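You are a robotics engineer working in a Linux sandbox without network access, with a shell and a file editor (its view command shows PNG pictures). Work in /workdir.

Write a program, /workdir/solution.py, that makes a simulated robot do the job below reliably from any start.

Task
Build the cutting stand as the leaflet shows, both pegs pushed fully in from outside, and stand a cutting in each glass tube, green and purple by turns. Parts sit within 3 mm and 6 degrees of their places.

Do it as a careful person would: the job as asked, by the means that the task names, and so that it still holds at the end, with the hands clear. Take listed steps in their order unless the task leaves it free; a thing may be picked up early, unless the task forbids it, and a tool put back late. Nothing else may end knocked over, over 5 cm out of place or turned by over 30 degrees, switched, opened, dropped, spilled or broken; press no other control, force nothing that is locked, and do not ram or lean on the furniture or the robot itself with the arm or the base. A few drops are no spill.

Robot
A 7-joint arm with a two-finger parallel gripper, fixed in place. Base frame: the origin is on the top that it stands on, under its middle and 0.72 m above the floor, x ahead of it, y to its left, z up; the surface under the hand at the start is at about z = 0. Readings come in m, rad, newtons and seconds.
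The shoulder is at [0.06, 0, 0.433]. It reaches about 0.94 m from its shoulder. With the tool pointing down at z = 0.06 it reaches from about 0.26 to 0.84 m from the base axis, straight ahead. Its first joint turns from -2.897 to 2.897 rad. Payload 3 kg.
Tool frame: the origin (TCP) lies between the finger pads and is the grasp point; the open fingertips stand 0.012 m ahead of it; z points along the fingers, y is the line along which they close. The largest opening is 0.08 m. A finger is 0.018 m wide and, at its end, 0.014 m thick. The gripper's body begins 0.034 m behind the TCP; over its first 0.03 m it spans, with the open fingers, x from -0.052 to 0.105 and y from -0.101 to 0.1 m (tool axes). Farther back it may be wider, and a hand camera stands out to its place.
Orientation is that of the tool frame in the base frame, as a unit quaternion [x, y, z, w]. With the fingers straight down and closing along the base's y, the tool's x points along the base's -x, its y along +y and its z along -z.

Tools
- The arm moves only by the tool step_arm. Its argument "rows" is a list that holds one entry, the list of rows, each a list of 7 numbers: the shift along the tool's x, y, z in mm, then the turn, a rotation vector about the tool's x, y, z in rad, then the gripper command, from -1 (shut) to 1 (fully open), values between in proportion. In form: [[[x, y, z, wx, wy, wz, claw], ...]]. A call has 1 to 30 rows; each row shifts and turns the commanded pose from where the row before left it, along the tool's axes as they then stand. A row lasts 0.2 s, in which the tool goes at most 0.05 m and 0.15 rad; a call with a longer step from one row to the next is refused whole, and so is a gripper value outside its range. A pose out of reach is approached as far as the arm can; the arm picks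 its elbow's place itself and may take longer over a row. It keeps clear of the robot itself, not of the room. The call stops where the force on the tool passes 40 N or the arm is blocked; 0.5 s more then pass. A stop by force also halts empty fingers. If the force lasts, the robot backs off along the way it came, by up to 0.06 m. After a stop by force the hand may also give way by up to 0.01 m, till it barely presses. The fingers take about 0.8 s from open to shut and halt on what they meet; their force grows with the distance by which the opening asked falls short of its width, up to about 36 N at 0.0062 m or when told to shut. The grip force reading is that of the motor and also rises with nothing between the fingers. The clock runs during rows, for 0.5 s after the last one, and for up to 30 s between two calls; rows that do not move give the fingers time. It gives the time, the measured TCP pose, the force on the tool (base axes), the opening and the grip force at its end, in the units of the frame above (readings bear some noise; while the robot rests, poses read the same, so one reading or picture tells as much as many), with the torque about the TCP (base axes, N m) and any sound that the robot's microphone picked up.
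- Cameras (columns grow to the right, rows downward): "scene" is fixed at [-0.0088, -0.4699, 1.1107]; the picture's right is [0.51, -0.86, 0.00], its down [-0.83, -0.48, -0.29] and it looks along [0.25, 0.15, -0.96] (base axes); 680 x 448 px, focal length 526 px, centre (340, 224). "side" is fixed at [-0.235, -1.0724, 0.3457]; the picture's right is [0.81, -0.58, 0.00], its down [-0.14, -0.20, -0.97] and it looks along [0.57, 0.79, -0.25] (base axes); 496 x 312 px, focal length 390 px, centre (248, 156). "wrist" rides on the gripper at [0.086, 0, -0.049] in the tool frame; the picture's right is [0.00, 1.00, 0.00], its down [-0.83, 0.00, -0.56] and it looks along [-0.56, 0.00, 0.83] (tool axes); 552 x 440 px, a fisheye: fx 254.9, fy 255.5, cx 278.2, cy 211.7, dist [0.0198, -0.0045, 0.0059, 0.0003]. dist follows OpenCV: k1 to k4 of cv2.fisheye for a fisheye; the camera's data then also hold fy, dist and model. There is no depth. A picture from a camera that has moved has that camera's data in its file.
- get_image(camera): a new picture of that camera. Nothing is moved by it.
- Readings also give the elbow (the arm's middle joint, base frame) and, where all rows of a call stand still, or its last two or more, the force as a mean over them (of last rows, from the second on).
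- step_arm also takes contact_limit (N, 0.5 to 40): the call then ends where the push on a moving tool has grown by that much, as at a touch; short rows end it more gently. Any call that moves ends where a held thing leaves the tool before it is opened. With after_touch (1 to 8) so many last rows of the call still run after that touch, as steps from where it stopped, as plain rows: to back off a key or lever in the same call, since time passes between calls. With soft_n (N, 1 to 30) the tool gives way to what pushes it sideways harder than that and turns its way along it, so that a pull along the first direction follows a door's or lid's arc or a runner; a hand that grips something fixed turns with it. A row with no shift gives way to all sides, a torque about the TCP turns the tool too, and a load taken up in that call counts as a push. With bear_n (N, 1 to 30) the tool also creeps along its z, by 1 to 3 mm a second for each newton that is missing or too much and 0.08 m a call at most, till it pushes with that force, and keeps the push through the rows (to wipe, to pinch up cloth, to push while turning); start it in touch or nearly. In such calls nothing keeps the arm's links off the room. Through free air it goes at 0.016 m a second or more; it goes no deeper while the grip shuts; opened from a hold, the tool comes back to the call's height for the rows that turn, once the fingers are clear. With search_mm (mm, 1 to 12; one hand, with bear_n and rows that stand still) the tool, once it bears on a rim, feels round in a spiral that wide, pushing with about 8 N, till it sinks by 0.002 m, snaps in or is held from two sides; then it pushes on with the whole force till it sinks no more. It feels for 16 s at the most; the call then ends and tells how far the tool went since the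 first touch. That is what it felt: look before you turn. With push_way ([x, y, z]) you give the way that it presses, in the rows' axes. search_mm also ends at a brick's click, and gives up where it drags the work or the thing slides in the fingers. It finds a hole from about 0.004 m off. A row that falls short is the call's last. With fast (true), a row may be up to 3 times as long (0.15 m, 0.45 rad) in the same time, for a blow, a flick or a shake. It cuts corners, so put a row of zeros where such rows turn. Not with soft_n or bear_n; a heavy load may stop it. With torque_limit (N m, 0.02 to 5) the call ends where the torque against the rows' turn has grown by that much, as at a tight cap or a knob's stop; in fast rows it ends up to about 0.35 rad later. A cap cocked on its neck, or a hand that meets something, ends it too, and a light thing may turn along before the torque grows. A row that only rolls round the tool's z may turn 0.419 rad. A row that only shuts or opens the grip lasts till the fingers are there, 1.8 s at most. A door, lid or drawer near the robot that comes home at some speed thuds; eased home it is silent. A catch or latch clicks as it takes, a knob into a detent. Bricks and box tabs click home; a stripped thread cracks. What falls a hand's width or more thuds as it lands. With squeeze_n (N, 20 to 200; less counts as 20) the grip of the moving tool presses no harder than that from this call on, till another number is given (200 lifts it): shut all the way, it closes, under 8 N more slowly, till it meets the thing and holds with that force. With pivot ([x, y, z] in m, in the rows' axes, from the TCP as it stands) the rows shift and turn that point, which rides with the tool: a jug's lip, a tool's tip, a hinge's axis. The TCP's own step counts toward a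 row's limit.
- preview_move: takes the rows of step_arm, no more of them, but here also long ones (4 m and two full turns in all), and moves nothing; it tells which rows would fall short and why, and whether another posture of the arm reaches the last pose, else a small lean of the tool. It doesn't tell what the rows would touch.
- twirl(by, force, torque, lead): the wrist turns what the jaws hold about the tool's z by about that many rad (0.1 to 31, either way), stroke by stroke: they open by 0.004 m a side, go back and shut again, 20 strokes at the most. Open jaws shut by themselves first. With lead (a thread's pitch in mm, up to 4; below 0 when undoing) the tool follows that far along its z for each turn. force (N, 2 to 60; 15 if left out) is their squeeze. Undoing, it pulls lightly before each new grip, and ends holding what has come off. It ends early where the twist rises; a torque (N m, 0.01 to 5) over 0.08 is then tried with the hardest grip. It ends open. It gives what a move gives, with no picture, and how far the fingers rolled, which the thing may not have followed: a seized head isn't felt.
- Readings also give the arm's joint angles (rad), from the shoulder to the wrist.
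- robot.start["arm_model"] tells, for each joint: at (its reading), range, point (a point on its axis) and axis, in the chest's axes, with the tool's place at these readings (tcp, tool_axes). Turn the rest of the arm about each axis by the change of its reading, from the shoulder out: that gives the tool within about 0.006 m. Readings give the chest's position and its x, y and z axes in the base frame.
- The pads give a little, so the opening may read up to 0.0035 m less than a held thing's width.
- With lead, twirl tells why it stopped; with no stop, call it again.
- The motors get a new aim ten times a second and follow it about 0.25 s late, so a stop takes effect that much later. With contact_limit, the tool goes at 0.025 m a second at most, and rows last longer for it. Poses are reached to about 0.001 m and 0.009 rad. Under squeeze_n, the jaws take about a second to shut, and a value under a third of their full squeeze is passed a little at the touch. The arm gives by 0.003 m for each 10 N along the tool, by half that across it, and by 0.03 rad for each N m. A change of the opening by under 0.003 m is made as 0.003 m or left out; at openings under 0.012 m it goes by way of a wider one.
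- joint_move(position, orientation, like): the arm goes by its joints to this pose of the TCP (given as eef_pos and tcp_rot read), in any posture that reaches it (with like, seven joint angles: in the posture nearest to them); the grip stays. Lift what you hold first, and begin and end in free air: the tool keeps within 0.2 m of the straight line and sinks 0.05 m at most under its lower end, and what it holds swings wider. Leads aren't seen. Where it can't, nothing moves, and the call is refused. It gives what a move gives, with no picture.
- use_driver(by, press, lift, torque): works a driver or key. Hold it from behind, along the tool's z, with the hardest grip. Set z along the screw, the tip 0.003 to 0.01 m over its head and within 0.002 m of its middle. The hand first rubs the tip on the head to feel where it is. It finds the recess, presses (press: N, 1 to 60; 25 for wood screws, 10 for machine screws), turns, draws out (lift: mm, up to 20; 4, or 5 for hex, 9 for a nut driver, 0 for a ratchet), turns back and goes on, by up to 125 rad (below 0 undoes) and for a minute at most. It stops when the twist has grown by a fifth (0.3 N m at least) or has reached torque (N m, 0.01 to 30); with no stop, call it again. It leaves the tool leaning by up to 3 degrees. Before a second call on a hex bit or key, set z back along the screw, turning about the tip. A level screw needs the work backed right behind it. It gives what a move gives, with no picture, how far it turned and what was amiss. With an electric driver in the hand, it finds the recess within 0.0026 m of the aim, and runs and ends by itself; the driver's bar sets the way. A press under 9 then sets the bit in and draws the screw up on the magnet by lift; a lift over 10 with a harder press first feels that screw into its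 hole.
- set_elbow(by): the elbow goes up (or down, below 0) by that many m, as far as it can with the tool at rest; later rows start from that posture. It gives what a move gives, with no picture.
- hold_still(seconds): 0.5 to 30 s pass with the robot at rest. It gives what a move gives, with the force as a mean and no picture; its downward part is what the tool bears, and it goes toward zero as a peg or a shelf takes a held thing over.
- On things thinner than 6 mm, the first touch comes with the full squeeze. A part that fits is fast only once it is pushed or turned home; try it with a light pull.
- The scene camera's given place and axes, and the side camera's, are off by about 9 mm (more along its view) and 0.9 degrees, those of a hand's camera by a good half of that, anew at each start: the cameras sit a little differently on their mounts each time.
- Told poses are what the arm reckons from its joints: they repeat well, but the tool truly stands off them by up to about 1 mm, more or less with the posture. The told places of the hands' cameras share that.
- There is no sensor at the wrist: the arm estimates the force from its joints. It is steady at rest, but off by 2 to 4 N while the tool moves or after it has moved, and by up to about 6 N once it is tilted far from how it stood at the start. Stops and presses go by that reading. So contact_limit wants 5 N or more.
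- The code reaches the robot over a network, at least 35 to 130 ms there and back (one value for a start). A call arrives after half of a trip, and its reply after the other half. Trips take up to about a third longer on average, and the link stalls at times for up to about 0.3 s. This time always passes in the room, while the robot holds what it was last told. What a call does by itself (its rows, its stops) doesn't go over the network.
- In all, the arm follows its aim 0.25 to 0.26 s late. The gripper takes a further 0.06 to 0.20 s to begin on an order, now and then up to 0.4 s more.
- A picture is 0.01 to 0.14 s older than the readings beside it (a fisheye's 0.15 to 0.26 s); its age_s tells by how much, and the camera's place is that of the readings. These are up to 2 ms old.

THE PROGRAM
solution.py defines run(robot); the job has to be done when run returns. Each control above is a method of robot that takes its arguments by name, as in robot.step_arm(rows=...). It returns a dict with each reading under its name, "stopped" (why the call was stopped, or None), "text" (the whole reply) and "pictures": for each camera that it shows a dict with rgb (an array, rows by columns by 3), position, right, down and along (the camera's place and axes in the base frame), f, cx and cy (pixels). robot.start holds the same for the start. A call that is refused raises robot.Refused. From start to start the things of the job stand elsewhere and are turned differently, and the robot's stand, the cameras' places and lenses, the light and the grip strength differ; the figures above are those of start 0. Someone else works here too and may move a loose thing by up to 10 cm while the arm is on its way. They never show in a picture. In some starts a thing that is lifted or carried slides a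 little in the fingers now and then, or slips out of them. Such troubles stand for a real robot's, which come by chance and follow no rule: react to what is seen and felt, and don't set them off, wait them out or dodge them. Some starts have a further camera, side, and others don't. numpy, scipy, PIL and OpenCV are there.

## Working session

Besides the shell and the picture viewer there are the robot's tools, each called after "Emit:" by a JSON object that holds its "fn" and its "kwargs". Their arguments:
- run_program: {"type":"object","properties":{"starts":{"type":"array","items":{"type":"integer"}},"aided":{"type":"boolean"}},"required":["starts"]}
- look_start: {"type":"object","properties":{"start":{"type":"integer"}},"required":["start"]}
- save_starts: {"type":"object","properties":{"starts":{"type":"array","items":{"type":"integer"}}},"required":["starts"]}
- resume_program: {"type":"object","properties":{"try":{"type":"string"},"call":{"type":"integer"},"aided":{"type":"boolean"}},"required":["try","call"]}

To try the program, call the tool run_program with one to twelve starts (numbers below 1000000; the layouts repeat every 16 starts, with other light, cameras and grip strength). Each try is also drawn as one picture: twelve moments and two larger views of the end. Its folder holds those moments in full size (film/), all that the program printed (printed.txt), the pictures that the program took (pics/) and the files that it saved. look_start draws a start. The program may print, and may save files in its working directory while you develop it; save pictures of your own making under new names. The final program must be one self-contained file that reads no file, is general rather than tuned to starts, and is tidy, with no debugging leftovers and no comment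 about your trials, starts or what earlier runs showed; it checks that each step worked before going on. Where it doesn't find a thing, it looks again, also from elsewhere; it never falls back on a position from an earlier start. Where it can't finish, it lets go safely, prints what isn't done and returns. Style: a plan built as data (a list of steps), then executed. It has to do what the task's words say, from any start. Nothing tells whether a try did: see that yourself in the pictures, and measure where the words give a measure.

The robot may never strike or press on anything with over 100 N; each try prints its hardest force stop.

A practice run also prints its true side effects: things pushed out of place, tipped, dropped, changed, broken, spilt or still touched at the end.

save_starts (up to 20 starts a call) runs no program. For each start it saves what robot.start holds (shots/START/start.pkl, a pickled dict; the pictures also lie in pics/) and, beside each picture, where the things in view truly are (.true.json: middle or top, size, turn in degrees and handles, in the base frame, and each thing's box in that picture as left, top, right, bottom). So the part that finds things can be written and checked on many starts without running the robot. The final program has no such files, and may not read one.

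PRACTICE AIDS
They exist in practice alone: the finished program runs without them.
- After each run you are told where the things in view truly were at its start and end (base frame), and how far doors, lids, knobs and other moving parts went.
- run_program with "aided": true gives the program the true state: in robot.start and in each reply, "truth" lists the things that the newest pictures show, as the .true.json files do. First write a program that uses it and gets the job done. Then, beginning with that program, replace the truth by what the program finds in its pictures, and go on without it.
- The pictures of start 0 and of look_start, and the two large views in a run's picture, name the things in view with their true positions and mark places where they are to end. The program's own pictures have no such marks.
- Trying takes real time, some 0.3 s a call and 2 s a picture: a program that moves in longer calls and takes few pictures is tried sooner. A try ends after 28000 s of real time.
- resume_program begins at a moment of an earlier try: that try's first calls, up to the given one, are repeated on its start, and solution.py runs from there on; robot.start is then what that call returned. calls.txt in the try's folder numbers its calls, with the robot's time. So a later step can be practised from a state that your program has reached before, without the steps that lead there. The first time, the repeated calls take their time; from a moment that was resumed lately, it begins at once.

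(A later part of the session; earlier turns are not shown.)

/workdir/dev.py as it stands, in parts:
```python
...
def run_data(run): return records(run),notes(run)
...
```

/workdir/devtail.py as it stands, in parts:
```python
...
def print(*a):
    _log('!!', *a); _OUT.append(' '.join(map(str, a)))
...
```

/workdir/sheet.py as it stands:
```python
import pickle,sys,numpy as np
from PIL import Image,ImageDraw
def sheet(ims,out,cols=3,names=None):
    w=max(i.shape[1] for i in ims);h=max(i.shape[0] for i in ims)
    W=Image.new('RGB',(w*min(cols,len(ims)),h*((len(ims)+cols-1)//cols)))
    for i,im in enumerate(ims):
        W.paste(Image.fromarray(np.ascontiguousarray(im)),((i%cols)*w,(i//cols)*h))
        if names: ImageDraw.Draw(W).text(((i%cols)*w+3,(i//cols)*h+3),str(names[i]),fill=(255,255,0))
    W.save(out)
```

```bash
cd /workdir && cat > t85.py <<'E'
from dev import *
import glob,sys,collections
rows=[]
for pre in sys.argv[1:]:
  for run in sorted(glob.glob('runs/%s_*'%pre)):
    try: L,N=run_data(run[5:])
    except Exception as e: continue
    for n,tag,st in N:
        if tag=='width' and st['grip'] and abs(st['grip'][2]-0.01)<1e-6:
            T=st['grip'][0]; r=L[n][2]
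            rows.append((abs(np.degrees(np.arcsin(T[2,1]))), f"{run[5:]:16s} {n} skew {np.degrees(np.arcsin(T[2,1])):5.1f} h {T[2,3]*1e3:4.0f} cost {st['grip'][3]:.1f} {r['width']*1e3:.1f}/{r['grasp_force']:.0f} t{r['time_s']-L[n-1][2]['time_s']:.1f} Fz {L[n-1][2]['force'][2]}"))
for _,s in sorted(rows): print(s)
E
./py t85.py 031 035 054 063
```

```text
035_start2018    596 skew  -0.3 h   51 cost 9.3 3.9/8 t1.4 Fz -1.0
063_start20034   615 skew   0.6 h  118 cost 8.2 4.3/6 t1.4 Fz 2.3
031_start43      604 skew  -0.7 h   18 cost 10.7 3.2/8 t1.9 Fz 2.3
035_start3014    426 skew  -0.9 h  113 cost 9.7 2.2/41 t2.0 Fz 1.3
054_start20006   391 skew  -0.9 h  113 cost 10.2 3.7/7 t1.5 Fz 0.9
063_start20034   662 skew  -1.0 h   65 cost 10.2 4.0/6 t1.3 Fz 2.5
035_start7011    353 skew   1.1 h  119 cost 1.7 3.7/10 t1.9 Fz -2.0
054_start20030   457 skew  -1.2 h  120 cost 2.7 4.1/6 t2.1 Fz 0.7
035_start3014    456 skew   1.6 h   37 cost 0.3 3.6/11 t1.9 Fz -0.5
054_start20018   464 skew   1.7 h   73 cost 9.8 4.0/7 t1.4 Fz -1.5
054_start20018   652 skew   2.0 h   45 cost 9.7 4.1/7 t1.4 Fz -0.7
054_start20006   469 skew   2.4 h   39 cost 0.3 3.7/7 t1.3 Fz 0.1
054_start20030   648 skew  -2.5 h   42 cost 3.0 4.4/6 t1.4 Fz 1.6
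035_start3014    723 skew   2.6 h   30 cost 10.7 3.4/7 t1.8 Fz 1.2
035_start6015    593 skew  -2.7 h   35 cost 11.8 2.2/0 t1.5 Fz 0.2
063_start20046   643 skew  -2.7 h   41 cost 2.0 4.4/6 t1.4 Fz 1.2
035_start12014   527 skew   2.9 h   44 cost 2.6 3.8/6 t1.9 Fz 1.4
031_start41      526 skew  -2.9 h  107 cost 6.9 4.3/11 t1.3 Fz -0.3
054_start20031   607 skew   3.2 h   41 cost 11.1 4.1/5 t1.4 Fz 0.4
031_start46      542 skew   3.3 h   44 cost 2.4 4.3/5 t1.9 Fz 0.1
054_start20000   988 skew   3.5 h   36 cost 11.5 3.8/6 t1.4 Fz -3.0
063_start20027   430 skew  -3.6 h  120 cost 2.9 4.6/7 t1.3 Fz -0.6
031_start24      697 skew   3.7 h  116 cost 3.2 3.5/8 t1.6 Fz 0.3
063_start20034   537 skew  -3.9 h  121 cost 7.2 4.0/6 t1.4 Fz 0.1
035_start3014    554 skew   4.1 h  117 cost 6.9 3.6/6 t1.3 Fz 1.2
063_start20041   518 skew  -4.1 h  105 cost 6.5 4.4/10 t1.4 Fz 1.9
035_start4007    509 skew  -4.1 h   47 cost 3.7 4.0/9 t1.4 Fz -2.2
031_start43      415 skew  -4.1 h  120 cost 2.7 3.8/9 t2.1 Fz -0.4
035_start7011    594 skew   4.2 h   64 cost 0.3 3.4/8 t1.9 Fz -1.5
063_start20046   458 skew  -4.2 h  120 cost 2.9 4.6/6 t1.4 Fz -0.3
031_start46      396 skew   4.4 h   37 cost 8.4 4.3/5 t1.6 Fz 0.5
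054_start20011   413 skew   4.5 h  120 cost 2.8 4.0/7 t1.9 Fz 0.8
054_start20028   533 skew   4.6 h  116 cost 9.3 4.4/5 t1.3 Fz -2.4
035_start9000    667 skew   4.6 h  116 cost 0.3 3.8/10 t1.5 Fz 2.2
031_start45      602 skew  -4.6 h   79 cost 6.2 3.8/8 t1.9 Fz 2.5
054_start20018   576 skew  -4.6 h  121 cost 7.2 4.0/7 t1.4 Fz -3.0
054_start20030   573 skew   4.6 h   71 cost 3.9 4.4/5 t1.5 Fz 1.8
035_start10009   491 skew  -4.7 h  106 cost 3.7 4.5/9 t1.4 Fz 1.7
063_start20039   496 skew  -4.7 h   47 cost 3.5 4.4/9 t1.4 Fz -1.3
063_start20046   571 skew   4.7 h   73 cost 3.9 4.2/5 t1.4 Fz -0.2
063_start20045   598 skew  -4.7 h   60 cost 10.7 4.0/8 t1.4 Fz 0.7
035_start12014   637 skew   4.8 h   70 cost 5.1 3.8/7 t1.4 Fz 2.8
035_start2018    520 skew  -4.8 h  121 cost 7.0 3.9/10 t1.4 Fz 0.6
035_start1043    431 skew   4.8 h  114 cost 3.4 4.3/6 t1.8 Fz -0.5
054_start20006   571 skew  -4.9 h   35 cost 11.1 3.7/7 t1.3 Fz 1.3
035_start3014    625 skew  -4.9 h  116 cost 4.5 3.6/13 t1.9 Fz 0.6
063_start20035   572 skew   4.9 h   45 cost 3.4 4.3/7 t1.3 Fz 1.7
063_start20044   529 skew   4.9 h  115 cost 10.0 4.3/5 t1.3 Fz 0.7
031_start28      595 skew   4.9 h  116 cost 8.4 3.6/8 t1.9 Fz 1.7
054_start20011   607 skew   5.0 h   24 cost 10.3 2.5/29 t1.5 Fz 0.2
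063_start20040   613 skew   5.0 h  116 cost 0.3 4.2/8 t1.7 Fz 1.6
031_start45      496 skew  -5.0 h  120 cost 10.2 3.8/9 t1.4 Fz -0.9
035_start11004   614 skew   5.0 h  116 cost 10.0 3.5/9 t1.6 Fz 1.5
063_start20045   378 skew  -5.0 h  120 cost 7.9 4.2/8 t1.4 Fz 0.1
035_start1043    564 skew   5.0 h   84 cost 8.7 4.1/6 t1.9 Fz 0.6
031_start45      383 skew   5.0 h  120 cost 10.1 3.8/9 t1.4 Fz 1.8
063_start20045   495 skew   5.0 h  116 cost 9.3 4.0/7 t1.4 Fz 2.4
054_start20013   500 skew   5.0 h  116 cost 8.0 4.2/5 t1.4 Fz 1.0
054_start20013   386 skew  -5.0 h  120 cost 6.5 4.3/6 t1.4 Fz 0.0
063_start20035   439 skew  -5.0 h  116 cost 4.3 4.3/7 t1.3 Fz 0.7
035_start7011    463 skew  -5.0 h  117 cost 3.1 3.7/8 t1.9 Fz -0.5
035_start6015    681 skew  -5.0 h   25 cost 11.3 3.6/10 t1.4 Fz 1.1
054_start20006   653 skew  -5.0 h  116 cost 3.8 3.7/6 t2.2 Fz 0.5
```

```bash
cd /workdir && cat build.sh && grep -n "CLASPS" -A6 src/75_work.py | head -60 && wc -l src/*
```

```text
#!/bin/bash
cd /workdir
if [ "$1" = final ]; then cat src/*.py | grep -v '# dev$' > solution.py; else cat src/*.py devtail.py > solution.py; fi
[ -n "$2" ] && cat $2 >> solution.py
python -c "import ast;ast.parse(open('solution.py').read())" && wc -l solution.py
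18:CLASPS = collections.defaultdict(lambda: (0.0, 200), tube=(0.0, 25), cutting=(0.00298, 200))
19-
20-
21-class Handler:
22-    """Takes parts, keeps track of them in the hand and lets them go."""
23-
24-    def __init__(self, bench):
--
192:        arm.jaws(*CLASPS[part.kind])
193-        self.grip = grip
194-        note("width", arm.width, "squeeze", arm.squeeze, "off", show(inv(tool) @ arm.T))  # dev
195-        if not self.holding():
196-            arm.jaws(grip.opening)
197-            raise self.lose(part, "wasn't caught")
198-        self.anchor = pinched(part.kind, inv(arm.T) @ part.at(), grip)
--
216:        arm.jaws(*CLASPS[body.kind])
217-        note("width", arm.width, "squeeze", arm.squeeze, "off", show(inv(tool) @ arm.T))  # dev
218-        if self.holding():
219-            start = arm.T
220-            self.glide([slide.goal @ inv(bench.levelled(body)) @ arm.aim], 28)
221-            body.T = arm.T @ inv(start) @ body.T
222-        arm.jaws(slide.grip.opening)
   100 src/00_head.py
   301 src/10_shapes.py
   313 src/20_vision.py
   168 src/25_plants.py
   296 src/30_reach.py
   117 src/40_arm.py
   135 src/50_grips.py
   219 src/55_plan.py
   155 src/60_loosen.py
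   342 src/70_bench.py
   404 src/75_work.py
   261 src/80_job.py
    72 src/90_run.py
  2883 total
```

```bash
cd /workdir && sed -i 's/cutting=(0.00298, 200)/cutting=(0.0027, 200)/' src/75_work.py && cat src/00_head.py src/40_arm.py src/50_grips.py
```

```text
"""Builds the cutting stand, fills it with glass tubes and stands a cutting in each tube."""
import collections
import contextlib
import copy
import functools
import heapq
import itertools

import cv2
import numpy as np
from scipy.optimize import least_squares
from scipy.spatial.transform import Rotation

MM = 1e-3
DEG = np.pi / 180
EX, EY, EZ = np.eye(3)


class Trouble(Exception):
    """A step didn't work out; it may be tried again."""


# ---------------------------------------------------------------- poses (4 x 4, metres)

def unit(v):
    v = np.asarray(v, float)
    return v / np.maximum(np.linalg.norm(v, axis=-1, keepdims=True), 1e-12)


def pose(position=(0, 0, 0), turn=(0, 0, 0)):
    """The pose with this position and this rotation vector; both may be stacks."""
    position, turn = np.broadcast_arrays(np.asarray(position, float), np.asarray(turn, float))
    T = np.zeros(position.shape[:-1] + (4, 4))
    T[..., :3, :3] = Rotation.from_rotvec(turn.reshape(-1, 3).copy()).as_matrix().reshape(turn.shape + (3,))
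    T[..., :3, 3] = position
    T[..., 3, 3] = 1
    return T


def turned(yaw):
    return pose(turn=np.multiply.outer(yaw, EZ))


def spot(x, y, z, yaw=0.0):
    """A pose from mm and degrees."""
    return pose(np.array([x, y, z]) * MM, yaw * DEG * EZ)


def frame(position, z, x):
    """The pose whose z axis is z and whose x axis is as near to x as can be."""
    z = unit(z)
    x = unit(x - z * np.dot(x, z))
    T = np.eye(4)
    T[:3] = np.column_stack([x, np.cross(z, x), z, position])
    return T


def inv(T):
    return np.linalg.inv(T)


def moved(T, shift):
    """The pose T, shifted in the base's axes."""
    T = T.copy()
    T[..., :3, 3] += shift
    return T


def carry(T, points):
    return np.asarray(points) @ T[:3, :3].T + T[:3, 3]


def twist(T):
    """Shift and rotation vector of a pose, as six numbers."""
    return np.concatenate([T[:3, 3], Rotation.from_matrix(T[:3, :3]).as_rotvec()])


def gap(A, B):
    """Distance and angle between two poses."""
    d = twist(inv(A) @ B)
    return np.linalg.norm(d[:3]), np.linalg.norm(d[3:])


def blend(A, B, share):
    d = twist(inv(A) @ B)
    return A @ pose(np.multiply.outer(share, d[:3]), np.multiply.outer(share, d[3:]))


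def heading(angle):
    return np.array([np.cos(angle), np.sin(angle), 0.0])


def yaw_of(T):
    return np.arctan2(T[1, 0], T[0, 0])


def steps(reach, step):
    """Offsets from -reach to reach, the small ones first."""
    count = int(round(reach / step))
    return np.array(sorted(np.arange(-count, count + 1) * step, key=abs))


# ---------------------------------------------------------------- driving the arm

WIDEST = 0.08
ROW_TIME = 0.2


class Arm:
    """The robot's controls, in terms of poses in the base frame."""

    def __init__(self, robot):
        self.robot = robot
        self.mishaps = (Trouble, robot.Refused, ValueError, LookupError)       # what may end a step early
        self.hand = Body("hand", None)
        self.mounts = collections.defaultdict(Mount)
        self._note(robot.start)
        self.aim = self.T       # the commanded pose, from which the next rows go on
        self.opening = min(self.width, WIDEST)
        self.first = {name: self._view(name, picture) for name, picture in robot.start["pictures"].items()}
        self.at_rest = True

    @property
    def T(self):
        return self.hand.T

    def _note(self, reply):
        self.hand.T = pose(reply["eef_pos"])
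        self.hand.T[:3, :3] = Rotation.from_quat(reply["tcp_rot"]).as_matrix()
        self.q, self.stopped = np.array(reply["joint angles"], float), reply.get("stopped")
        self.width, self.squeeze = reply["width"], reply["grasp_force"]
        self.force = np.array(reply["force"], float)  # dev
        self.hand.shape = hand_shape(round(self.width, 3))
        self.at_rest = False

    def _view(self, camera, picture):
        return View(picture, self.mounts[camera], self.T, round(self.width, 3))

    def _send(self, moves, **options):
        claw = float(np.clip(2 * self.opening / WIDEST - 1, -1, 1))
        rows = [[float(v) for v in move * [1e3, 1e3, 1e3, 1, 1, 1]] + [claw] for move in moves]
        self._note(self.robot.step_arm(rows=[rows], **options))

    def _arrived(self, aim):
        """Notes the commanded pose, unless the tool has stayed far from it."""
        distance, angle = gap(self.T, aim)
        near = distance < 0.005 and angle < 0.04
        self.aim = aim if near else self.T
        return near

    def glide(self, corners, speed=0.06, touch=None, rest=False, **options):
        """Goes straight from pose to pose; touch (N) ends it at a contact. Tells whether it got there."""
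        way = [self.aim] + list(corners)
        poses = line_up(way, speed * ROW_TIME, 0.06)
        moves = [twist(move) for move in inv(poses[:-1]) @ poses[1:]] + [np.zeros(6)] * (2 if rest else 0)
        if touch:
            options["contact_limit"] = touch
        for some in np.array_split(np.array(moves), -(-len(moves) // 30)):
            self._send(some, **options)
            if self.stopped:
                poses = line_up(way, 0.0003, 0.003)
                self._arrived(poses[np.argmin(((poses - self.T)[:, :3] ** 2 @ [0.01, 0.01, 0.01, 1]).sum(1))])
                return False
        self.at_rest = rest
        return self._arrived(way[-1])

    def land(self, T, tip, axis, tolerances):
        """Goes to T, and comes at it anew along an axis till a tip is as near to its place as the tolerances ask.

        tip is in the tool's axes; each tolerance is a direction, divided by the miss that is allowed along it.
        """
        way = [T]
        for _ in range(8):
            self.aim = blend(self.aim, self.T, 0.4)
            if not self.glide(way, touch=10, rest=True):
                return False
            note("      land", (carry(self.T, tip) - carry(T, tip)) @ tolerances.T)  # dev
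            if np.linalg.norm(tolerances @ (carry(self.T, tip) - carry(T, tip))) < 1:
                break
            way = [moved(T, 0.002 * axis), T]
        return True

    def feel(self, way):
        """Presses the held thing along a way and feels round for a hole, till it sinks no more."""
        self._send(np.zeros((2, 6)), bear_n=8, search_mm=4, push_way=(way @ self.T[:3, :3]).tolist())
        self.aim = self.T

    def wipe(self, stroke):
        """Goes along a stroke with the fingertips bearing lightly on what is under them."""
        count = int(np.linalg.norm(stroke) / 0.003) + 1
        move = np.append(stroke @ self.T[:3, :3] / count, np.zeros(3))
        self._send([0 * move] * 4 + [move] * count, bear_n=5)
        self.aim = self.T

    def jaws(self, opening, squeeze=None):
        self.opening = min(opening, WIDEST)
        self._send(np.zeros((3, 6)), **({"squeeze_n": squeeze} if squeeze else {}))
        self.at_rest = True

    def swing(self, q):
        """Goes by its joints to this posture, in halves if the robot won't do it at once. Tells whether it got there."""
        T = forward(q)[0]
        try:
            self._note(self.robot.joint_move(position=T[:3, 3].tolist(), like=q.tolist(),
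                                             orientation=Rotation.from_matrix(T[:3, :3]).as_quat().tolist()))
        except self.robot.Refused:
            return np.abs(q - self.q).max() > 0.6 and self.swing((self.q + q) / 2) and self.swing(q)
        self._arrived(T)
        return not self.stopped

    def look(self, camera="wrist"):
        if not self.at_rest:
            self._send(np.zeros((1, 6)))
            self.at_rest = True
        view = self._view(camera, self.robot.get_image(camera=camera)["pictures"][camera])
        self.hand.T = view.tool
        return view


# ---------------------------------------------------------------- grips

# T is the tool's pose in the part's axes; the fingers come at the part with this opening and close to this width.
Grip = collections.namedtuple("Grip", "T width opening cost")
TIPS = {"end": [(0, 0, -TENON)], "rail": [(-END_AT, 0, -5), (END_AT, 0, -5)], "peg": [(24, 0, 0)],
        "tube": [(0, 0, 0)], "cutting": [(0, 0, 0)]}    # the points that go in first
SCANT_OPENING = 0.01
FINGERTIPS = np.array(list(itertools.product((-9.5, 9.5), (-14, 14), [12]))) * MM       # corners of the shut fingers


def grips_at(point, closing, tilt, width, cost, spare=14):
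    """The two grips, one each way round, that point down the part's z and then lean about the closing direction."""
    T = frame(np.array(point) * MM, -EZ, np.cross(closing, -EZ)) @ pose(turn=tilt * DEG * EY)
    return [Grip(T @ turned(turn), width * MM, (width + spare) * MM, cost) for turn in (0, np.pi)]


def fingertip(tilt):
    """How far the fingers' lowest corner lies under the TCP, in mm, when the tool leans by so many degrees."""
    return 12 * np.cos(tilt * DEG) + 9.5 * np.abs(np.sin(tilt * DEG))


def poor_sight(kind, grip):
    """A cost for a grip with which the hand's camera sees the part's tips badly."""
    camera, tips = grip.T @ CAMERA, np.array(TIPS[kind]) * MM
    if kind == "rail":
        slots = carry(inv(camera), tips)
        return 1.2 * (np.abs(np.arctan2(slots[:, 1], slots[:, 2]) / DEG + 12).min() > 27)
    return (max(26 - np.arccos(unit(camera[:3, 3] - tips[0])[2]) / DEG, 0) / 12) ** 2


@functools.lru_cache(None)
def grips(kind):
    """All the grips that are worth trying on a kind of part."""
    found = []
    if kind == "end":
        for tilt in steps(90, 15):
            found += grips_at((0, 0, 86), EX, tilt, 11.8, 0, 16)
            for x in steps(10, 2.5) if tilt else [0]:
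                found += grips_at((x, 0, 88), EY, tilt, 28, 1 + abs(x) / 10)
    elif kind == "rail":
        for x, tilt, above in itertools.product(steps(96, 8), steps(50, 10), (-8.5, -3.5)):
            found += grips_at((x, 0, above + fingertip(tilt)), EY, tilt, 56, (x / 45) ** 2 + 1.5 * (above > -5), 12)
    elif kind == "base":        # a finger in each of two cups
        return [grip for x in (-20, 20, -60, 60) for grip in grips_at((x, 0, 8), EX, 0, 14, abs(x) / 20, 12)]
    elif kind == "tray":        # across the ends' holder
        return [grip for x, tilt in itertools.product(range(-15, 106, 15), steps(30, 15))
                for grip in grips_at((x, -90.2, 13 + fingertip(tilt)), EY, tilt, 39.5, abs(x) / 60 + abs(tilt) / 30)]
    elif kind == "board":       # across either rack
        return [grip for (y, top, width), x, tilt in itertools.product(((0, 48, 40), (115, 58, 30)), (-75, -25), steps(15, 15))
                for grip in grips_at((x, y, top - 8), EY, tilt, width, abs(x) / 100 + abs(tilt) / 30)]
    elif kind == "peg":
        for tilt, back in itertools.product(steps(60, 15), (0, 3)):
            x = -2 - back - fingertip(90 - abs(tilt)) * (tilt <= 0) - 12 * (tilt > 0)
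            found += grips_at((x, 0, fingertip(tilt) - 5.2), EY, tilt, 14, 0.1 * back, 12)
        for tilt in steps(75, 15):
            found += grips_at((4, 0, fingertip(tilt) - 5.2), EX, tilt, 39.5, 1, 12)
        return [grip._replace(T=pose(turn=quarter * np.pi / 2 * EX) @ grip.T) for quarter in range(4) for grip in found]
    else:
        for yaw, tilt in itertools.product(range(0, 180, 15), steps(90, 15)):
            found += grips_at((0, 0, TUBE_LENGTH - 13), heading(yaw * DEG), tilt, 2 * TUBE_RADIUS, 0)
    found = [grip._replace(cost=grip.cost + poor_sight(kind, grip)) for grip in found]
    if kind == "rail":
        found += [grip._replace(T=pose(turn=np.pi * EX) @ grip.T) for grip in found]
    return found


def skewed_grips(part):
    """Grips that are set a little askew and open less widely, for a part in a tight spot."""
    usual, draw = [grip for grip in grips(part.kind) if (part.at() @ grip.T)[2, 2] < -0.2], np.random.default_rng(0)
    offsets = draw.uniform(-1, 1, (16000, 6)) * spread([2, 3, 1.5], [15, 7, 15]) - spread([0, 0, 1.5], 0)
    changes, skews = pose(offsets[:, :3], offsets[:, 3:]), np.hypot(offsets[:, 3], offsets[:, 5])
    return [Grip(grip.T @ change, grip.width, grip.width + spare, grip.cost + 3 * skew + (skew * grip.width / 0.006) ** 4)
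            for grip, change, skew, spare in zip(itertools.cycle(usual), changes, skews, draw.choice([0.006, 0.01], len(skews)))]


def stem_tools(cutting, ways):
    """Poses of the tool in a cutting's axes. Each way gives, in mm and degrees: the height on the stem, the roll round
    it from straight above, the tilt towards the leaves, the skew, how far the fingers reach under the stem, and a turn.
    """
    height, roll, tilt, skew, under, turn = np.asarray(ways, float).T
    down = frame((0, 0, 0), EZ, 0.01 * EX - cutting.at()[2, :3])
    x = -6 * np.clip(tilt / 15, -1, 1)
    z = (fingertip(tilt) - under + x * np.sin(tilt * DEG)) / np.cos(tilt * DEG)
    return (down @ pose(np.outer(height * MM, EZ), np.outer(roll * DEG, EZ)) @ frame((0, 0, 0), EX, EZ)
            @ turned(skew * DEG) @ pose(turn=np.outer(tilt * DEG, EY)) @ pose(-MM * np.column_stack([x, 0 * x, z]))
            @ turned(np.pi * (turn > 0)))


def stem_grips(cutting):
    """Firm grips on a cutting's stem, with which it can be stood in a tube."""
    lying = abs(cutting.at()[2, 2]) < 0.7
    ways = np.array(list(itertools.product((116, 106, 94, 80), steps(16, 4) if lying else range(0, 360, 15),
                                           range(-60, 16, 15), [0], (4.5, 7, 10) if lying else [10], (0, 1))))
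    costs = (116 - ways[:, 0]) / 30 + lying * np.abs(ways[:, 1]) / 20 + 0.12 * (10 - ways[:, 4])
    tools = stem_tools(cutting, ways)
    costs += 2 * ((tools @ CAMERA)[:, 2, 3] > LEAF_AT * MM) + (ways[:, 2] + 30).clip(0) / 20    # where the cut end won't show
    return [Grip(T, 2 * STEM_RADIUS * MM, 0.016, cost) for T, cost in zip(tools, costs)]


def stem_room(cutting, room, ways):
    """For ways to grip a cutting, the least of the room round the hand, the spare reach and the depth of the grip."""
    tools = cutting.at() @ stem_tools(cutting, ways)
    spare = np.minimum(0.3 * spare_reach(tools) - MM, (ways[:, 4] - 0.7) * MM)
    near = spare > -0.008
    if near.any():
        gaps = room.gaps(tools[near], hand_shape(SCANT_OPENING), 0.012) + 0.004 * (room.kinds == "cutting")
        spare[near] = np.minimum(spare[near], gaps.min(1) + 0.3 * MM)
    return np.where(near, spare.clip(-0.008), -0.008) + 0.1 * spare


def scant_grips(cutting, room, least):
    """The grips on a cutting in a tight spot that find the most room, and this much at least; they serve to move it."""
    draw, found = np.random.default_rng(0), []
    high, low = np.array([118, 35, 45, 5, 6, 1]), np.array([8, -35, -60, -5, 0.7, -1])
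    ways = draw.uniform(low, high, (5000, 6))
    for scale in 0.1 * 0.68 ** np.arange(9):
        spare = stem_room(cutting, room, ways)
        order = np.argsort(-spare - 1e-5 * ways[:, 0])[:50]
        found += [Grip(T @ pose(0.7 * min(margin, 0.003) * EZ), 2 * STEM_RADIUS * MM, SCANT_OPENING, 12 - 2 * margin / MM)
                  for T, margin in zip(stem_tools(cutting, ways[order]), spare[order]) if margin > max(least, 0)]
        ways = np.clip(np.repeat(ways[order], 12, 0) + scale * (high - low) * draw.normal(size=(600, 6)), low, high)
    return found


def pinched(kind, T, grip):
    """The pose in the tool's axes that a part at T takes as the pads close on it."""
    across = T[1, :3]
    if kind in ("tube", "cutting"):
        normal = T[:3, :3] @ unit(across * [1, 1, 0])
    else:
        normal = T[:3, :3] @ np.round(across)
    T = pose(turn=np.cross(normal, EY)) @ T
    return moved(T, -EY * carry(T, np.zeros(3) if kind == "cutting" else grip.T[:3, 3]))
```

```bash
cd /workdir && cat src/75_work.py
```

```text
# ---------------------------------------------------------------- handling the parts

PLACED = spread([2, 2, 1.2], [0.25, 0.25, 1])           # the stand, as a close picture may show it
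RESTING = spread([3, 3, 1], [0.7, 0.7, 4])              # a loose part, likewise
IN_HAND = spread([0.45, 0.3, 0.45], 0.35)               # a held part, in the tool's axes
PLAY = {"end": spread([0.4, 0.4, 0.2], [0.3, 0.6, 1]), "rail": spread([0.4, 0.4, 0.2], [0.5, 0.1, 0.15]),
        "peg": spread([2, 0.4, 0.4], [4, 2, 2]), "tube": spread([0.6, 0.6, 0.5], [0.5, 0.5, 1])}
# How things may have moved since the last look: a loose part, the stand, a part in the fingers.
NUDGES = mixes([steps(12, 2), steps(12, 2), 0], [0, 0, steps(8, 2)])
SHOVES = mixes([steps(20, 1), steps(5, 1), 0], [0, 0, steps(1.5, 0.5)])
SLIDES = mixes([steps(6, 1), 0, steps(6, 1)], [0, steps(12, 0.5), 0])
# Pushed along its length, the stand leans on its loose ends before it slides.
LEANS = np.concatenate([shove @ (np.eye(4) + np.multiply.outer(steps(0.08, 0.01), np.outer([1, 0, 0, 0], [0, 0, 1, 0])))
                        for shove in mixes([steps(12, 1), steps(2, 1), 0], [0, 0, steps(0.5, 0.5)])])
# The opening (m) and the squeeze (N) that a grip asks for. A stem is held by its give, as a shut grip would crush it.
CLASPS = collections.defaultdict(lambda: (0.0, 200), tube=(0.0, 25), cutting=(0.0027, 200))


class Handler:
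    """Takes parts, keeps track of them in the hand and lets them go."""

    def __init__(self, bench):
        self.bench, self.arm, self.base = bench, bench.arm, bench.base
        self.homes = {}         # where each part on the stand belongs, in the base's axes
        self.part = None        # the part in the hand ...
        self.grip = None        # ... the grip on it ...
        self.anchor = None      # ... and where it should be in the tool's axes
        self.view = None        # the last picture of the stand ...
        self.stand = None       # ... and its pose in it, with its lean
        self.way_out = []       # poses of the tool that lead back to free air
        self.missed = []        # things to be searched for
        self.close_ups = {}     # the last close pictures of the cutting that is to be taken next
        self.origins = {}       # where the things that may be slid aside stood at first
        self.put_off = set()    # the cuttings that have been left for later
        self.snags = collections.Counter()      # how much oftener taking a part has failed than it was given more room

    def lose(self, body, why, stray=30):
        """Notes that a thing has to be searched for, and gives the trouble that this is."""
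        if body is self.part:
            self.part = None
        else:
            self.bench.suspect(body, stray)
        self.homes.pop(body, None)
        self.bench.lose(body)
        self.missed.append(body)
        return Trouble(f"the {body.name} {why}")

    def holding(self):
        return self.arm.squeeze > 3 and abs(self.arm.width + 0.001 - self.grip.width) < 0.0035

    def check_hold(self):
        if self.part and not self.holding():
            raise self.lose(self.part, "slipped out of the fingers")

    def glide(self, corners, touch=12, speed=0.06):
        arrived = self.arm.glide(corners, speed, touch, rest=True)
        self.check_hold()
        return arrived

    def ease(self, corners, touch):
        """Glides, and takes the last bit slowly, as it ends close to something hard."""
        near = blend(corners[-1], corners[-2], min(0.005 / gap(*corners[-2:])[0], 1))
        return self.glide(corners[:-1] + [near], touch) and self.glide(corners[-1:], touch, 0.008)

    def leave(self):
        """Takes the hand back to free air."""
        way, self.way_out = self.way_out, []
        for T in way:
            if not any(self.glide([T], touch) for touch in (10, 20)):
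                raise Trouble("the hand is caught")

    # ------------------------------------------------------------ looking

    def recognise(self, part, views):
        """Measures where a loose part rests, and makes sure that the last of the views shows it there."""
        T, bodies, board = part.at(), self.bench.bodies, self.bench.board
        before = part.T, board.T
        if part.kind == "cutting":
            fit_cutting(part, views, bodies, spread([2, 2, 3], [1.5, 1.5, 10]))
            match = cutting_match(part, views[-1:], bodies)
        elif part.parent is board:      # its rack tells more of a glass tube's place than its own faint edges
            match, _ = track(board, self.bench.levelled(board), PLACED, NUDGES, views, bodies, [(part, part.T, PLAY["tube"])])
            part.T, board.T = inv(self.bench.levelled(board)) @ part.at(), self.bench.levelled(board)
        else:
            upright = inv(pose(T[:3, 3])) @ T
            match, _ = track(part, part.T, in_axes(T, RESTING), inv(upright) @ NUDGES @ upright, views, bodies)
        note("recognise", part.name, match, show(inv(T) @ part.at()))  # dev
        if match.share < 0.5 or match.count < 4:
            part.T, board.T = before
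            raise self.lose(part, "isn't where it was", 60)

    def examine(self, part):
        """Measures a loose part closely, from two sides."""
        views = []
        for _ in range(2):
            views.append(self.bench.look_at(self.bench.outline(part), 0.2, views, steep=0.4, stem=part.at()[:3, 2]))
        self.recognise(part, views)
        self.close_ups = {part: views}

    def measure_held(self, view):
        part, bodies, last = self.part, self.bench.bodies, self.part.T
        if part.kind == "cutting":
            pads = frame(self.grip.T[2, 3] * EZ, EZ, np.cross(self.anchor[1, :3], EZ))
            swivel = 1.5 if view.shows(carry(view.tool @ self.anchor, BARE[:1]), bodies)[0] else 0.1
            for wide in (spread([0.5, 0.4, 2.5], [0.7, swivel, 8]), spread([2, 0.4, 5], [1, 8, 16])):
                part.T = self.anchor
                match = fit_cutting(part, [view], bodies, wide, pads)
                if stem_shows(part, [view], bodies, 1):
                    break
            else:
                part.T = last
        else:
            pieces = len(view.edges(part, bodies))
            if pieces < 8:
                return
            sags = pose(np.outer(np.arange(0, 26, 0.5) * MM, unit(self.arm.T[2, :3] * [-1, 0, -1])))
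            for slides in {"peg": [SLIDES], "tube": [sags]}.get(part.kind, [sags, SLIDES]):
                match, slid = track(part, self.anchor, in_axes(part.T, IN_HAND), inv(part.T) @ slides @ part.T,
                                    [view], bodies, doubt=0.12 + 4 / pieces)
                if slid:
                    self.anchor = part.T
                if match.share > 0.7:
                    break
        note("    held", round(match.share, 2), match.count, show(part.T @ self.grip.T))  # dev

    def measure(self):
        """Looks, and measures the part in the hand and the stand with what is on it. Tells whether the stand showed."""
        view, bench, base = self.arm.look(), self.bench, self.base
        self.check_hold()
        if self.part:
            self.measure_held(view)
        jumps = LEANS if self.part and self.part.kind == "peg" else SHOVES
        riders = [(body, home, PLAY[body.kind]) for body, home in self.homes.items() if body.kind in PLAY]
        before = {body: body.T for body in bench.group(base)}
        match, jumped = track(base, bench.levelled(base), PLACED, jumps, [view], bench.bodies, riders)
        upright = abs(base.T[2, 3] - BASE_TOP * MM) < 0.004 and np.abs(base.T[2, :2]).max() < 1.3 * DEG
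        found = match.share > 0.55 and upright
        if not found:
            for body, T in before.items():
                body.T = T
        self.view, self.stand, (x, y, _, position) = view, base.T, base.T[:3].T
        base.T = frame(position, np.cross(x, y), x)
        note("    stand", round(match.share, 2), match.count, jumped, show(base.T), "lean", round(x @ self.stand[:3, 2] / DEG, 1))  # dev
        return found or match.count < 15

    def find_stand(self):
        """Makes sure that the stand is where it's thought to be, if need be by a look from elsewhere."""
        if not self.measure():
            last, q = self.base.T, self.arm.q
            trouble = self.lose(self.base, "has moved", 100)
            self.tidy_up()
            if self.base not in self.bench.bodies or gap(last, self.base.T)[0] > 0.005 or gap(last, self.base.T)[1] > 2 * DEG:
                raise trouble
            self.bench.go(q)
            self.measure()

    # ------------------------------------------------------------ taking and letting go

    def come(self, q, opening):
        """Takes the empty hand to a posture, and sets its opening."""
        if opening < self.arm.opening:
            self.arm.jaws(opening)
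        self.bench.go(q)
        if opening > self.arm.opening:
            self.arm.jaws(opening)

    def fetch(self, take):
        """Takes a part, unless a last look shows it too far from where the take was planned."""
        arm, part, grip = self.arm, take.part, take.grip
        planned = part.at() @ grip.T
        self.bench.tried.append(planned)
        if part.kind == "cutting":      # counted from shut, the jaws' steps lead to a stem's clasp without an overshoot
            arm.jaws(0.0, 200)
        self.come(take.q, grip.opening)
        views = self.close_ups.pop(part, []) + [arm.look()]
        self.recognise(part, views)
        tool = part.at() @ grip.T
        if part.kind in ("tube", "cutting"):
            tool = moved(planned, carry(part.at(), grip.T[2, 3] * EZ) - carry(planned @ inv(grip.T), grip.T[2, 3] * EZ))
        distance, angle = gap(planned, tool)
        if distance > 0.005 or angle > 6 * DEG:
            self.close_ups = {part: views} if part.kind == "cutting" else {}
            self.bench.tried.pop()
            return
        self.way_out = shifted(tool, take.approach[::-1])
        self.snags[part] += 1
        self.ease(shifted(tool, take.approach + [0 * EZ]), 10)
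        if gap(arm.T, tool)[0] > 0.003:
            raise self.lose(part, "couldn't be reached")
        arm.jaws(*CLASPS[part.kind])
        self.grip = grip
        note("width", arm.width, "squeeze", arm.squeeze, "off", show(inv(tool) @ arm.T))  # dev
        if not self.holding():
            arm.jaws(grip.opening)
            raise self.lose(part, "wasn't caught")
        self.anchor = pinched(part.kind, inv(arm.T) @ part.at(), grip)
        self.part, part.parent, part.T = part, arm.hand, self.anchor
        self.way_out = shifted(arm.aim, take.lift)
        self.leave()
        self.bench.tried.pop()
        self.snags[part] = 0

    def drag(self, body, slide):
        """Slides a large thing over the table."""
        arm, bench, self.grip = self.arm, self.bench, slide.grip
        self.come(slide.q, slide.grip.opening)
        match, _ = track(body, bench.levelled(body), PLACED, NUDGES, [arm.look()], bench.bodies)
        note("drag", body.name, match, show(body.T), show(slide.goal))  # dev
        if match.share < 0.55:
            raise self.lose(body, "has moved", 100)
        tool = bench.levelled(body) @ slide.grip.T
        self.way_out = [moved(tool, 0.06 * EZ)]
        self.glide(self.way_out + [tool], 6)
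        arm.jaws(*CLASPS[body.kind])
        note("width", arm.width, "squeeze", arm.squeeze, "off", show(inv(tool) @ arm.T))  # dev
        if self.holding():
            start = arm.T
            self.glide([slide.goal @ inv(bench.levelled(body)) @ arm.aim], 28)
            body.T = arm.T @ inv(start) @ body.T
        arm.jaws(slide.grip.opening)
        self.way_out = [moved(arm.aim, 0.06 * EZ)]
        self.lose(body, "was slid aside")

    def origin(self, body):
        return self.origins.setdefault(body, self.bench.levelled(body))

    def sweep(self, move):
        """Pushes a cutting aside with the fingertips; if they land on its stem, they roll it along."""
        arm, (above, down, across, up) = self.arm, move.tools
        self.bench.tried.append(down)
        self.come(move.q, 0.0)
        self.way_out = [above]
        self.glide([above, down @ spot(0, 0, 1.5 * move.rolls)], 7)
        stroke = (across - down)[:3, 3]
        note("sweep", move.rolls, show(inv(down) @ arm.T), arm.force)  # dev
        if move.rolls:
            arm.wipe(stroke)
        else:
            self.glide([moved(arm.aim, stroke)], 8)
        note("swept", show(inv(across) @ arm.T), arm.force)  # dev
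        arm.look()  # dev
        self.way_out = [moved(arm.aim, (up - across)[:3, 3])]

    def would_free(self, cutting, move, T, seat):
        """Whether a cutting could be taken if a move left it in this pose."""
        board = self.bench.board
        kept = cutting.parent, cutting.T, board.T
        cutting.parent, cutting.T, board.T = None, T, move.goal if isinstance(move, Slide) else board.T
        take, _ = self.choose([cutting], seat)
        cutting.parent, cutting.T, board.T = kept
        return take is not None

    def plan_loosening(self, cutting, seat):
        """The best move to give a cutting more room, its pose after that, and whether it can be taken then."""
        options = list(itertools.islice(Loosener(self.bench, cutting).moves(self.origin(self.bench.board)), 8))
        if not options:
            raise Trouble(f"no way to take the {cutting.name}")
        for move, worth, T in options:
            if worth > -MM and self.would_free(cutting, move, T, seat):
                return move, T, True
        return options[0][0], options[0][2], False

    def loosen(self, cutting, seat):
        """Gives a cutting that the hand can't get at more room. If that looks hard, the other cuttings go first."""
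        board, (move, T, frees) = self.bench.board, self.plan_loosening(cutting, seat)
        note("loosen", type(move).__name__, frees, show(inv(board.T) @ T))  # dev
        others = [part for part in self.bench.parts if part.kind == "cutting" and part.name != cutting.name and part not in self.homes]
        if others and not frees and cutting not in self.put_off:
            self.put_off.add(cutting)
            raise Trouble(f"the {cutting.name} is hard to get at")
        self.snags[cutting] = max(self.snags[cutting] - 1, -1)
        if isinstance(move, Slide):
            self.drag(board, move)
        else:
            self.sweep(move)
        cutting.parent, cutting.T, self.close_ups = None, T, {}
        self.lose(cutting, "was moved aside", 40)

    def plan_put(self, seat):
        """How to put the held part at a seat; None if it can't be done with this grip."""
        return Planner(self.bench, self.part).best_put([self.grip._replace(T=inv(self.part.T))], seat)[1]

    def release(self, retreat, parent=None):
        part, self.part = self.part, None
        part.ride(parent)
        self.arm.jaws(self.grip.opening)
        self.way_out = shifted(self.arm.aim, retreat)

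    def sink(self, bottom):
        """Lowers the held tube to a height, and feels for the hole wherever it bears on a rim."""
        def short():
            return self.part.at()[2, 3] - bottom

        self.glide([moved(self.arm.aim, -(short() + 0.003) * EZ)], 7)
        before = np.inf
        while 0.002 < short() < before - 0.004:
            before = short()
            note("  short", before / MM)  # dev
            self.arm.feel(-EZ)
            self.check_hold()
        if short() > 0.002:
            self.measure_held(self.arm.look())
        note("  short", short() / MM)  # dev
        if short() > 0.004:
            raise Trouble("the tube doesn't go in")

    def plan_parking(self, seat):
        """How to put the held part down; if it can be, such that a new grip then leads to the seat."""
        part, puts = self.part, []
        while len(puts) < 8 and (put := self.plan_put(Planner(self.bench, part).parking([put.goal for put in puts]))):
            if seat is None or self.best_take(Body(part.name, part.shape, put.goal, kind=part.kind), seat, "seat"):
                return put
            puts.append(put)
        if not puts:
            raise Trouble(f"no place to put the {part.name} down")
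        return puts[0]

    def park(self, seat=None):
        """Puts the held part down on the table, on its way to a seat."""
        part, put = self.part, self.plan_parking(seat)
        self.bench.go(put.q)
        self.check_hold()
        self.measure_held(self.arm.look())
        tool = put.goal @ inv(part.T)
        self.way_out = shifted(tool, put.way)
        if part.kind == "tube":
            self.glide(self.way_out, 7)
            self.sink(put.goal[2, 3])
        else:
            self.ease(self.way_out + [tool], 7)
        self.release(put.retreat)
        self.leave()
        self.lose(part, "was put down")

    def let_go(self):
        """Puts down what is still in the hand, if need be straight below, and takes the hand clear."""
        with contextlib.suppress(*self.arm.mishaps):
            self.leave()
            if self.part:
                self.park()
        if self.part:
            above = self.arm.aim
            self.arm.glide([moved(above, -above[2, 3] * EZ)], touch=7)
            self.release([])
            self.arm.glide([above], touch=12)

    def tidy_up(self):
        """Takes the hand to free air, and finds what has been lost."""
        self.check_hold()
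        self.leave()
        while self.missed:
            self.bench.search(self.missed.pop(0))

    def best_take(self, part, seat, purpose):
        """The best take of a part that leads to the seat, to a parking place, or to one by any grip that will hold."""
        planner = Planner(self.bench, part, grazing=purpose == "rescue" and part.kind == "cutting")
        if part.kind != "cutting":
            options = skewed_grips(part) if purpose == "rescue" else grips(part.kind)
        elif purpose == "rescue":
            options = scant_grips(part, planner.room, (0.8 + self.snags[part]) * MM)
        else:
            options = stem_grips(part)
        return options and planner.best_take(options, seat if purpose == "seat" else planner.parking())

    def choose(self, parts, seat):
        """The best take of one of these parts, if any, and whether it leads to the seat or only to a better place."""
        for purpose in ("seat", "parking", "rescue"):
            takes = [take for part in parts if (take := self.best_take(part, seat, purpose))]
            if takes:
                return min(takes, key=lambda take: take.cost), purpose == "seat"
        return None, False

    def bring(self, name, seat):
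        """Gets a part of this name into the hand, and gives the way to put it at the seat."""
        bench = self.bench
        for _ in range(14):
            self.tidy_up()
            if self.part:
                put = self.plan_put(seat) if self.part.name == name else None
                if put:
                    return put
                self.park(seat if self.part.name == name else None)
                continue
            loose = [part for part in bench.parts if part.name == name and part not in self.homes]
            known = [part for part in loose if part in bench.bodies]
            if not known and not bench.search(loose[0]):
                raise Trouble(f"the {name} is nowhere to be seen")
            known = known or loose[:1]
            take, direct = self.choose(known, seat)
            part = take.part if take else known[0]
            note("take", name, direct, take and (round(take.cost, 1), show(take.grip.T)))  # dev
            if part.kind == "cutting" and part not in self.close_ups:
                self.examine(part)
            elif take:
                self.fetch(take)
                if self.part and not direct:
                    self.park(seat)
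            elif part.kind == "cutting":
                self.loosen(part, seat)
            else:
                raise Trouble(f"no way to take the {name}")
        raise Trouble(f"the {name} can't be brought to its place")
```

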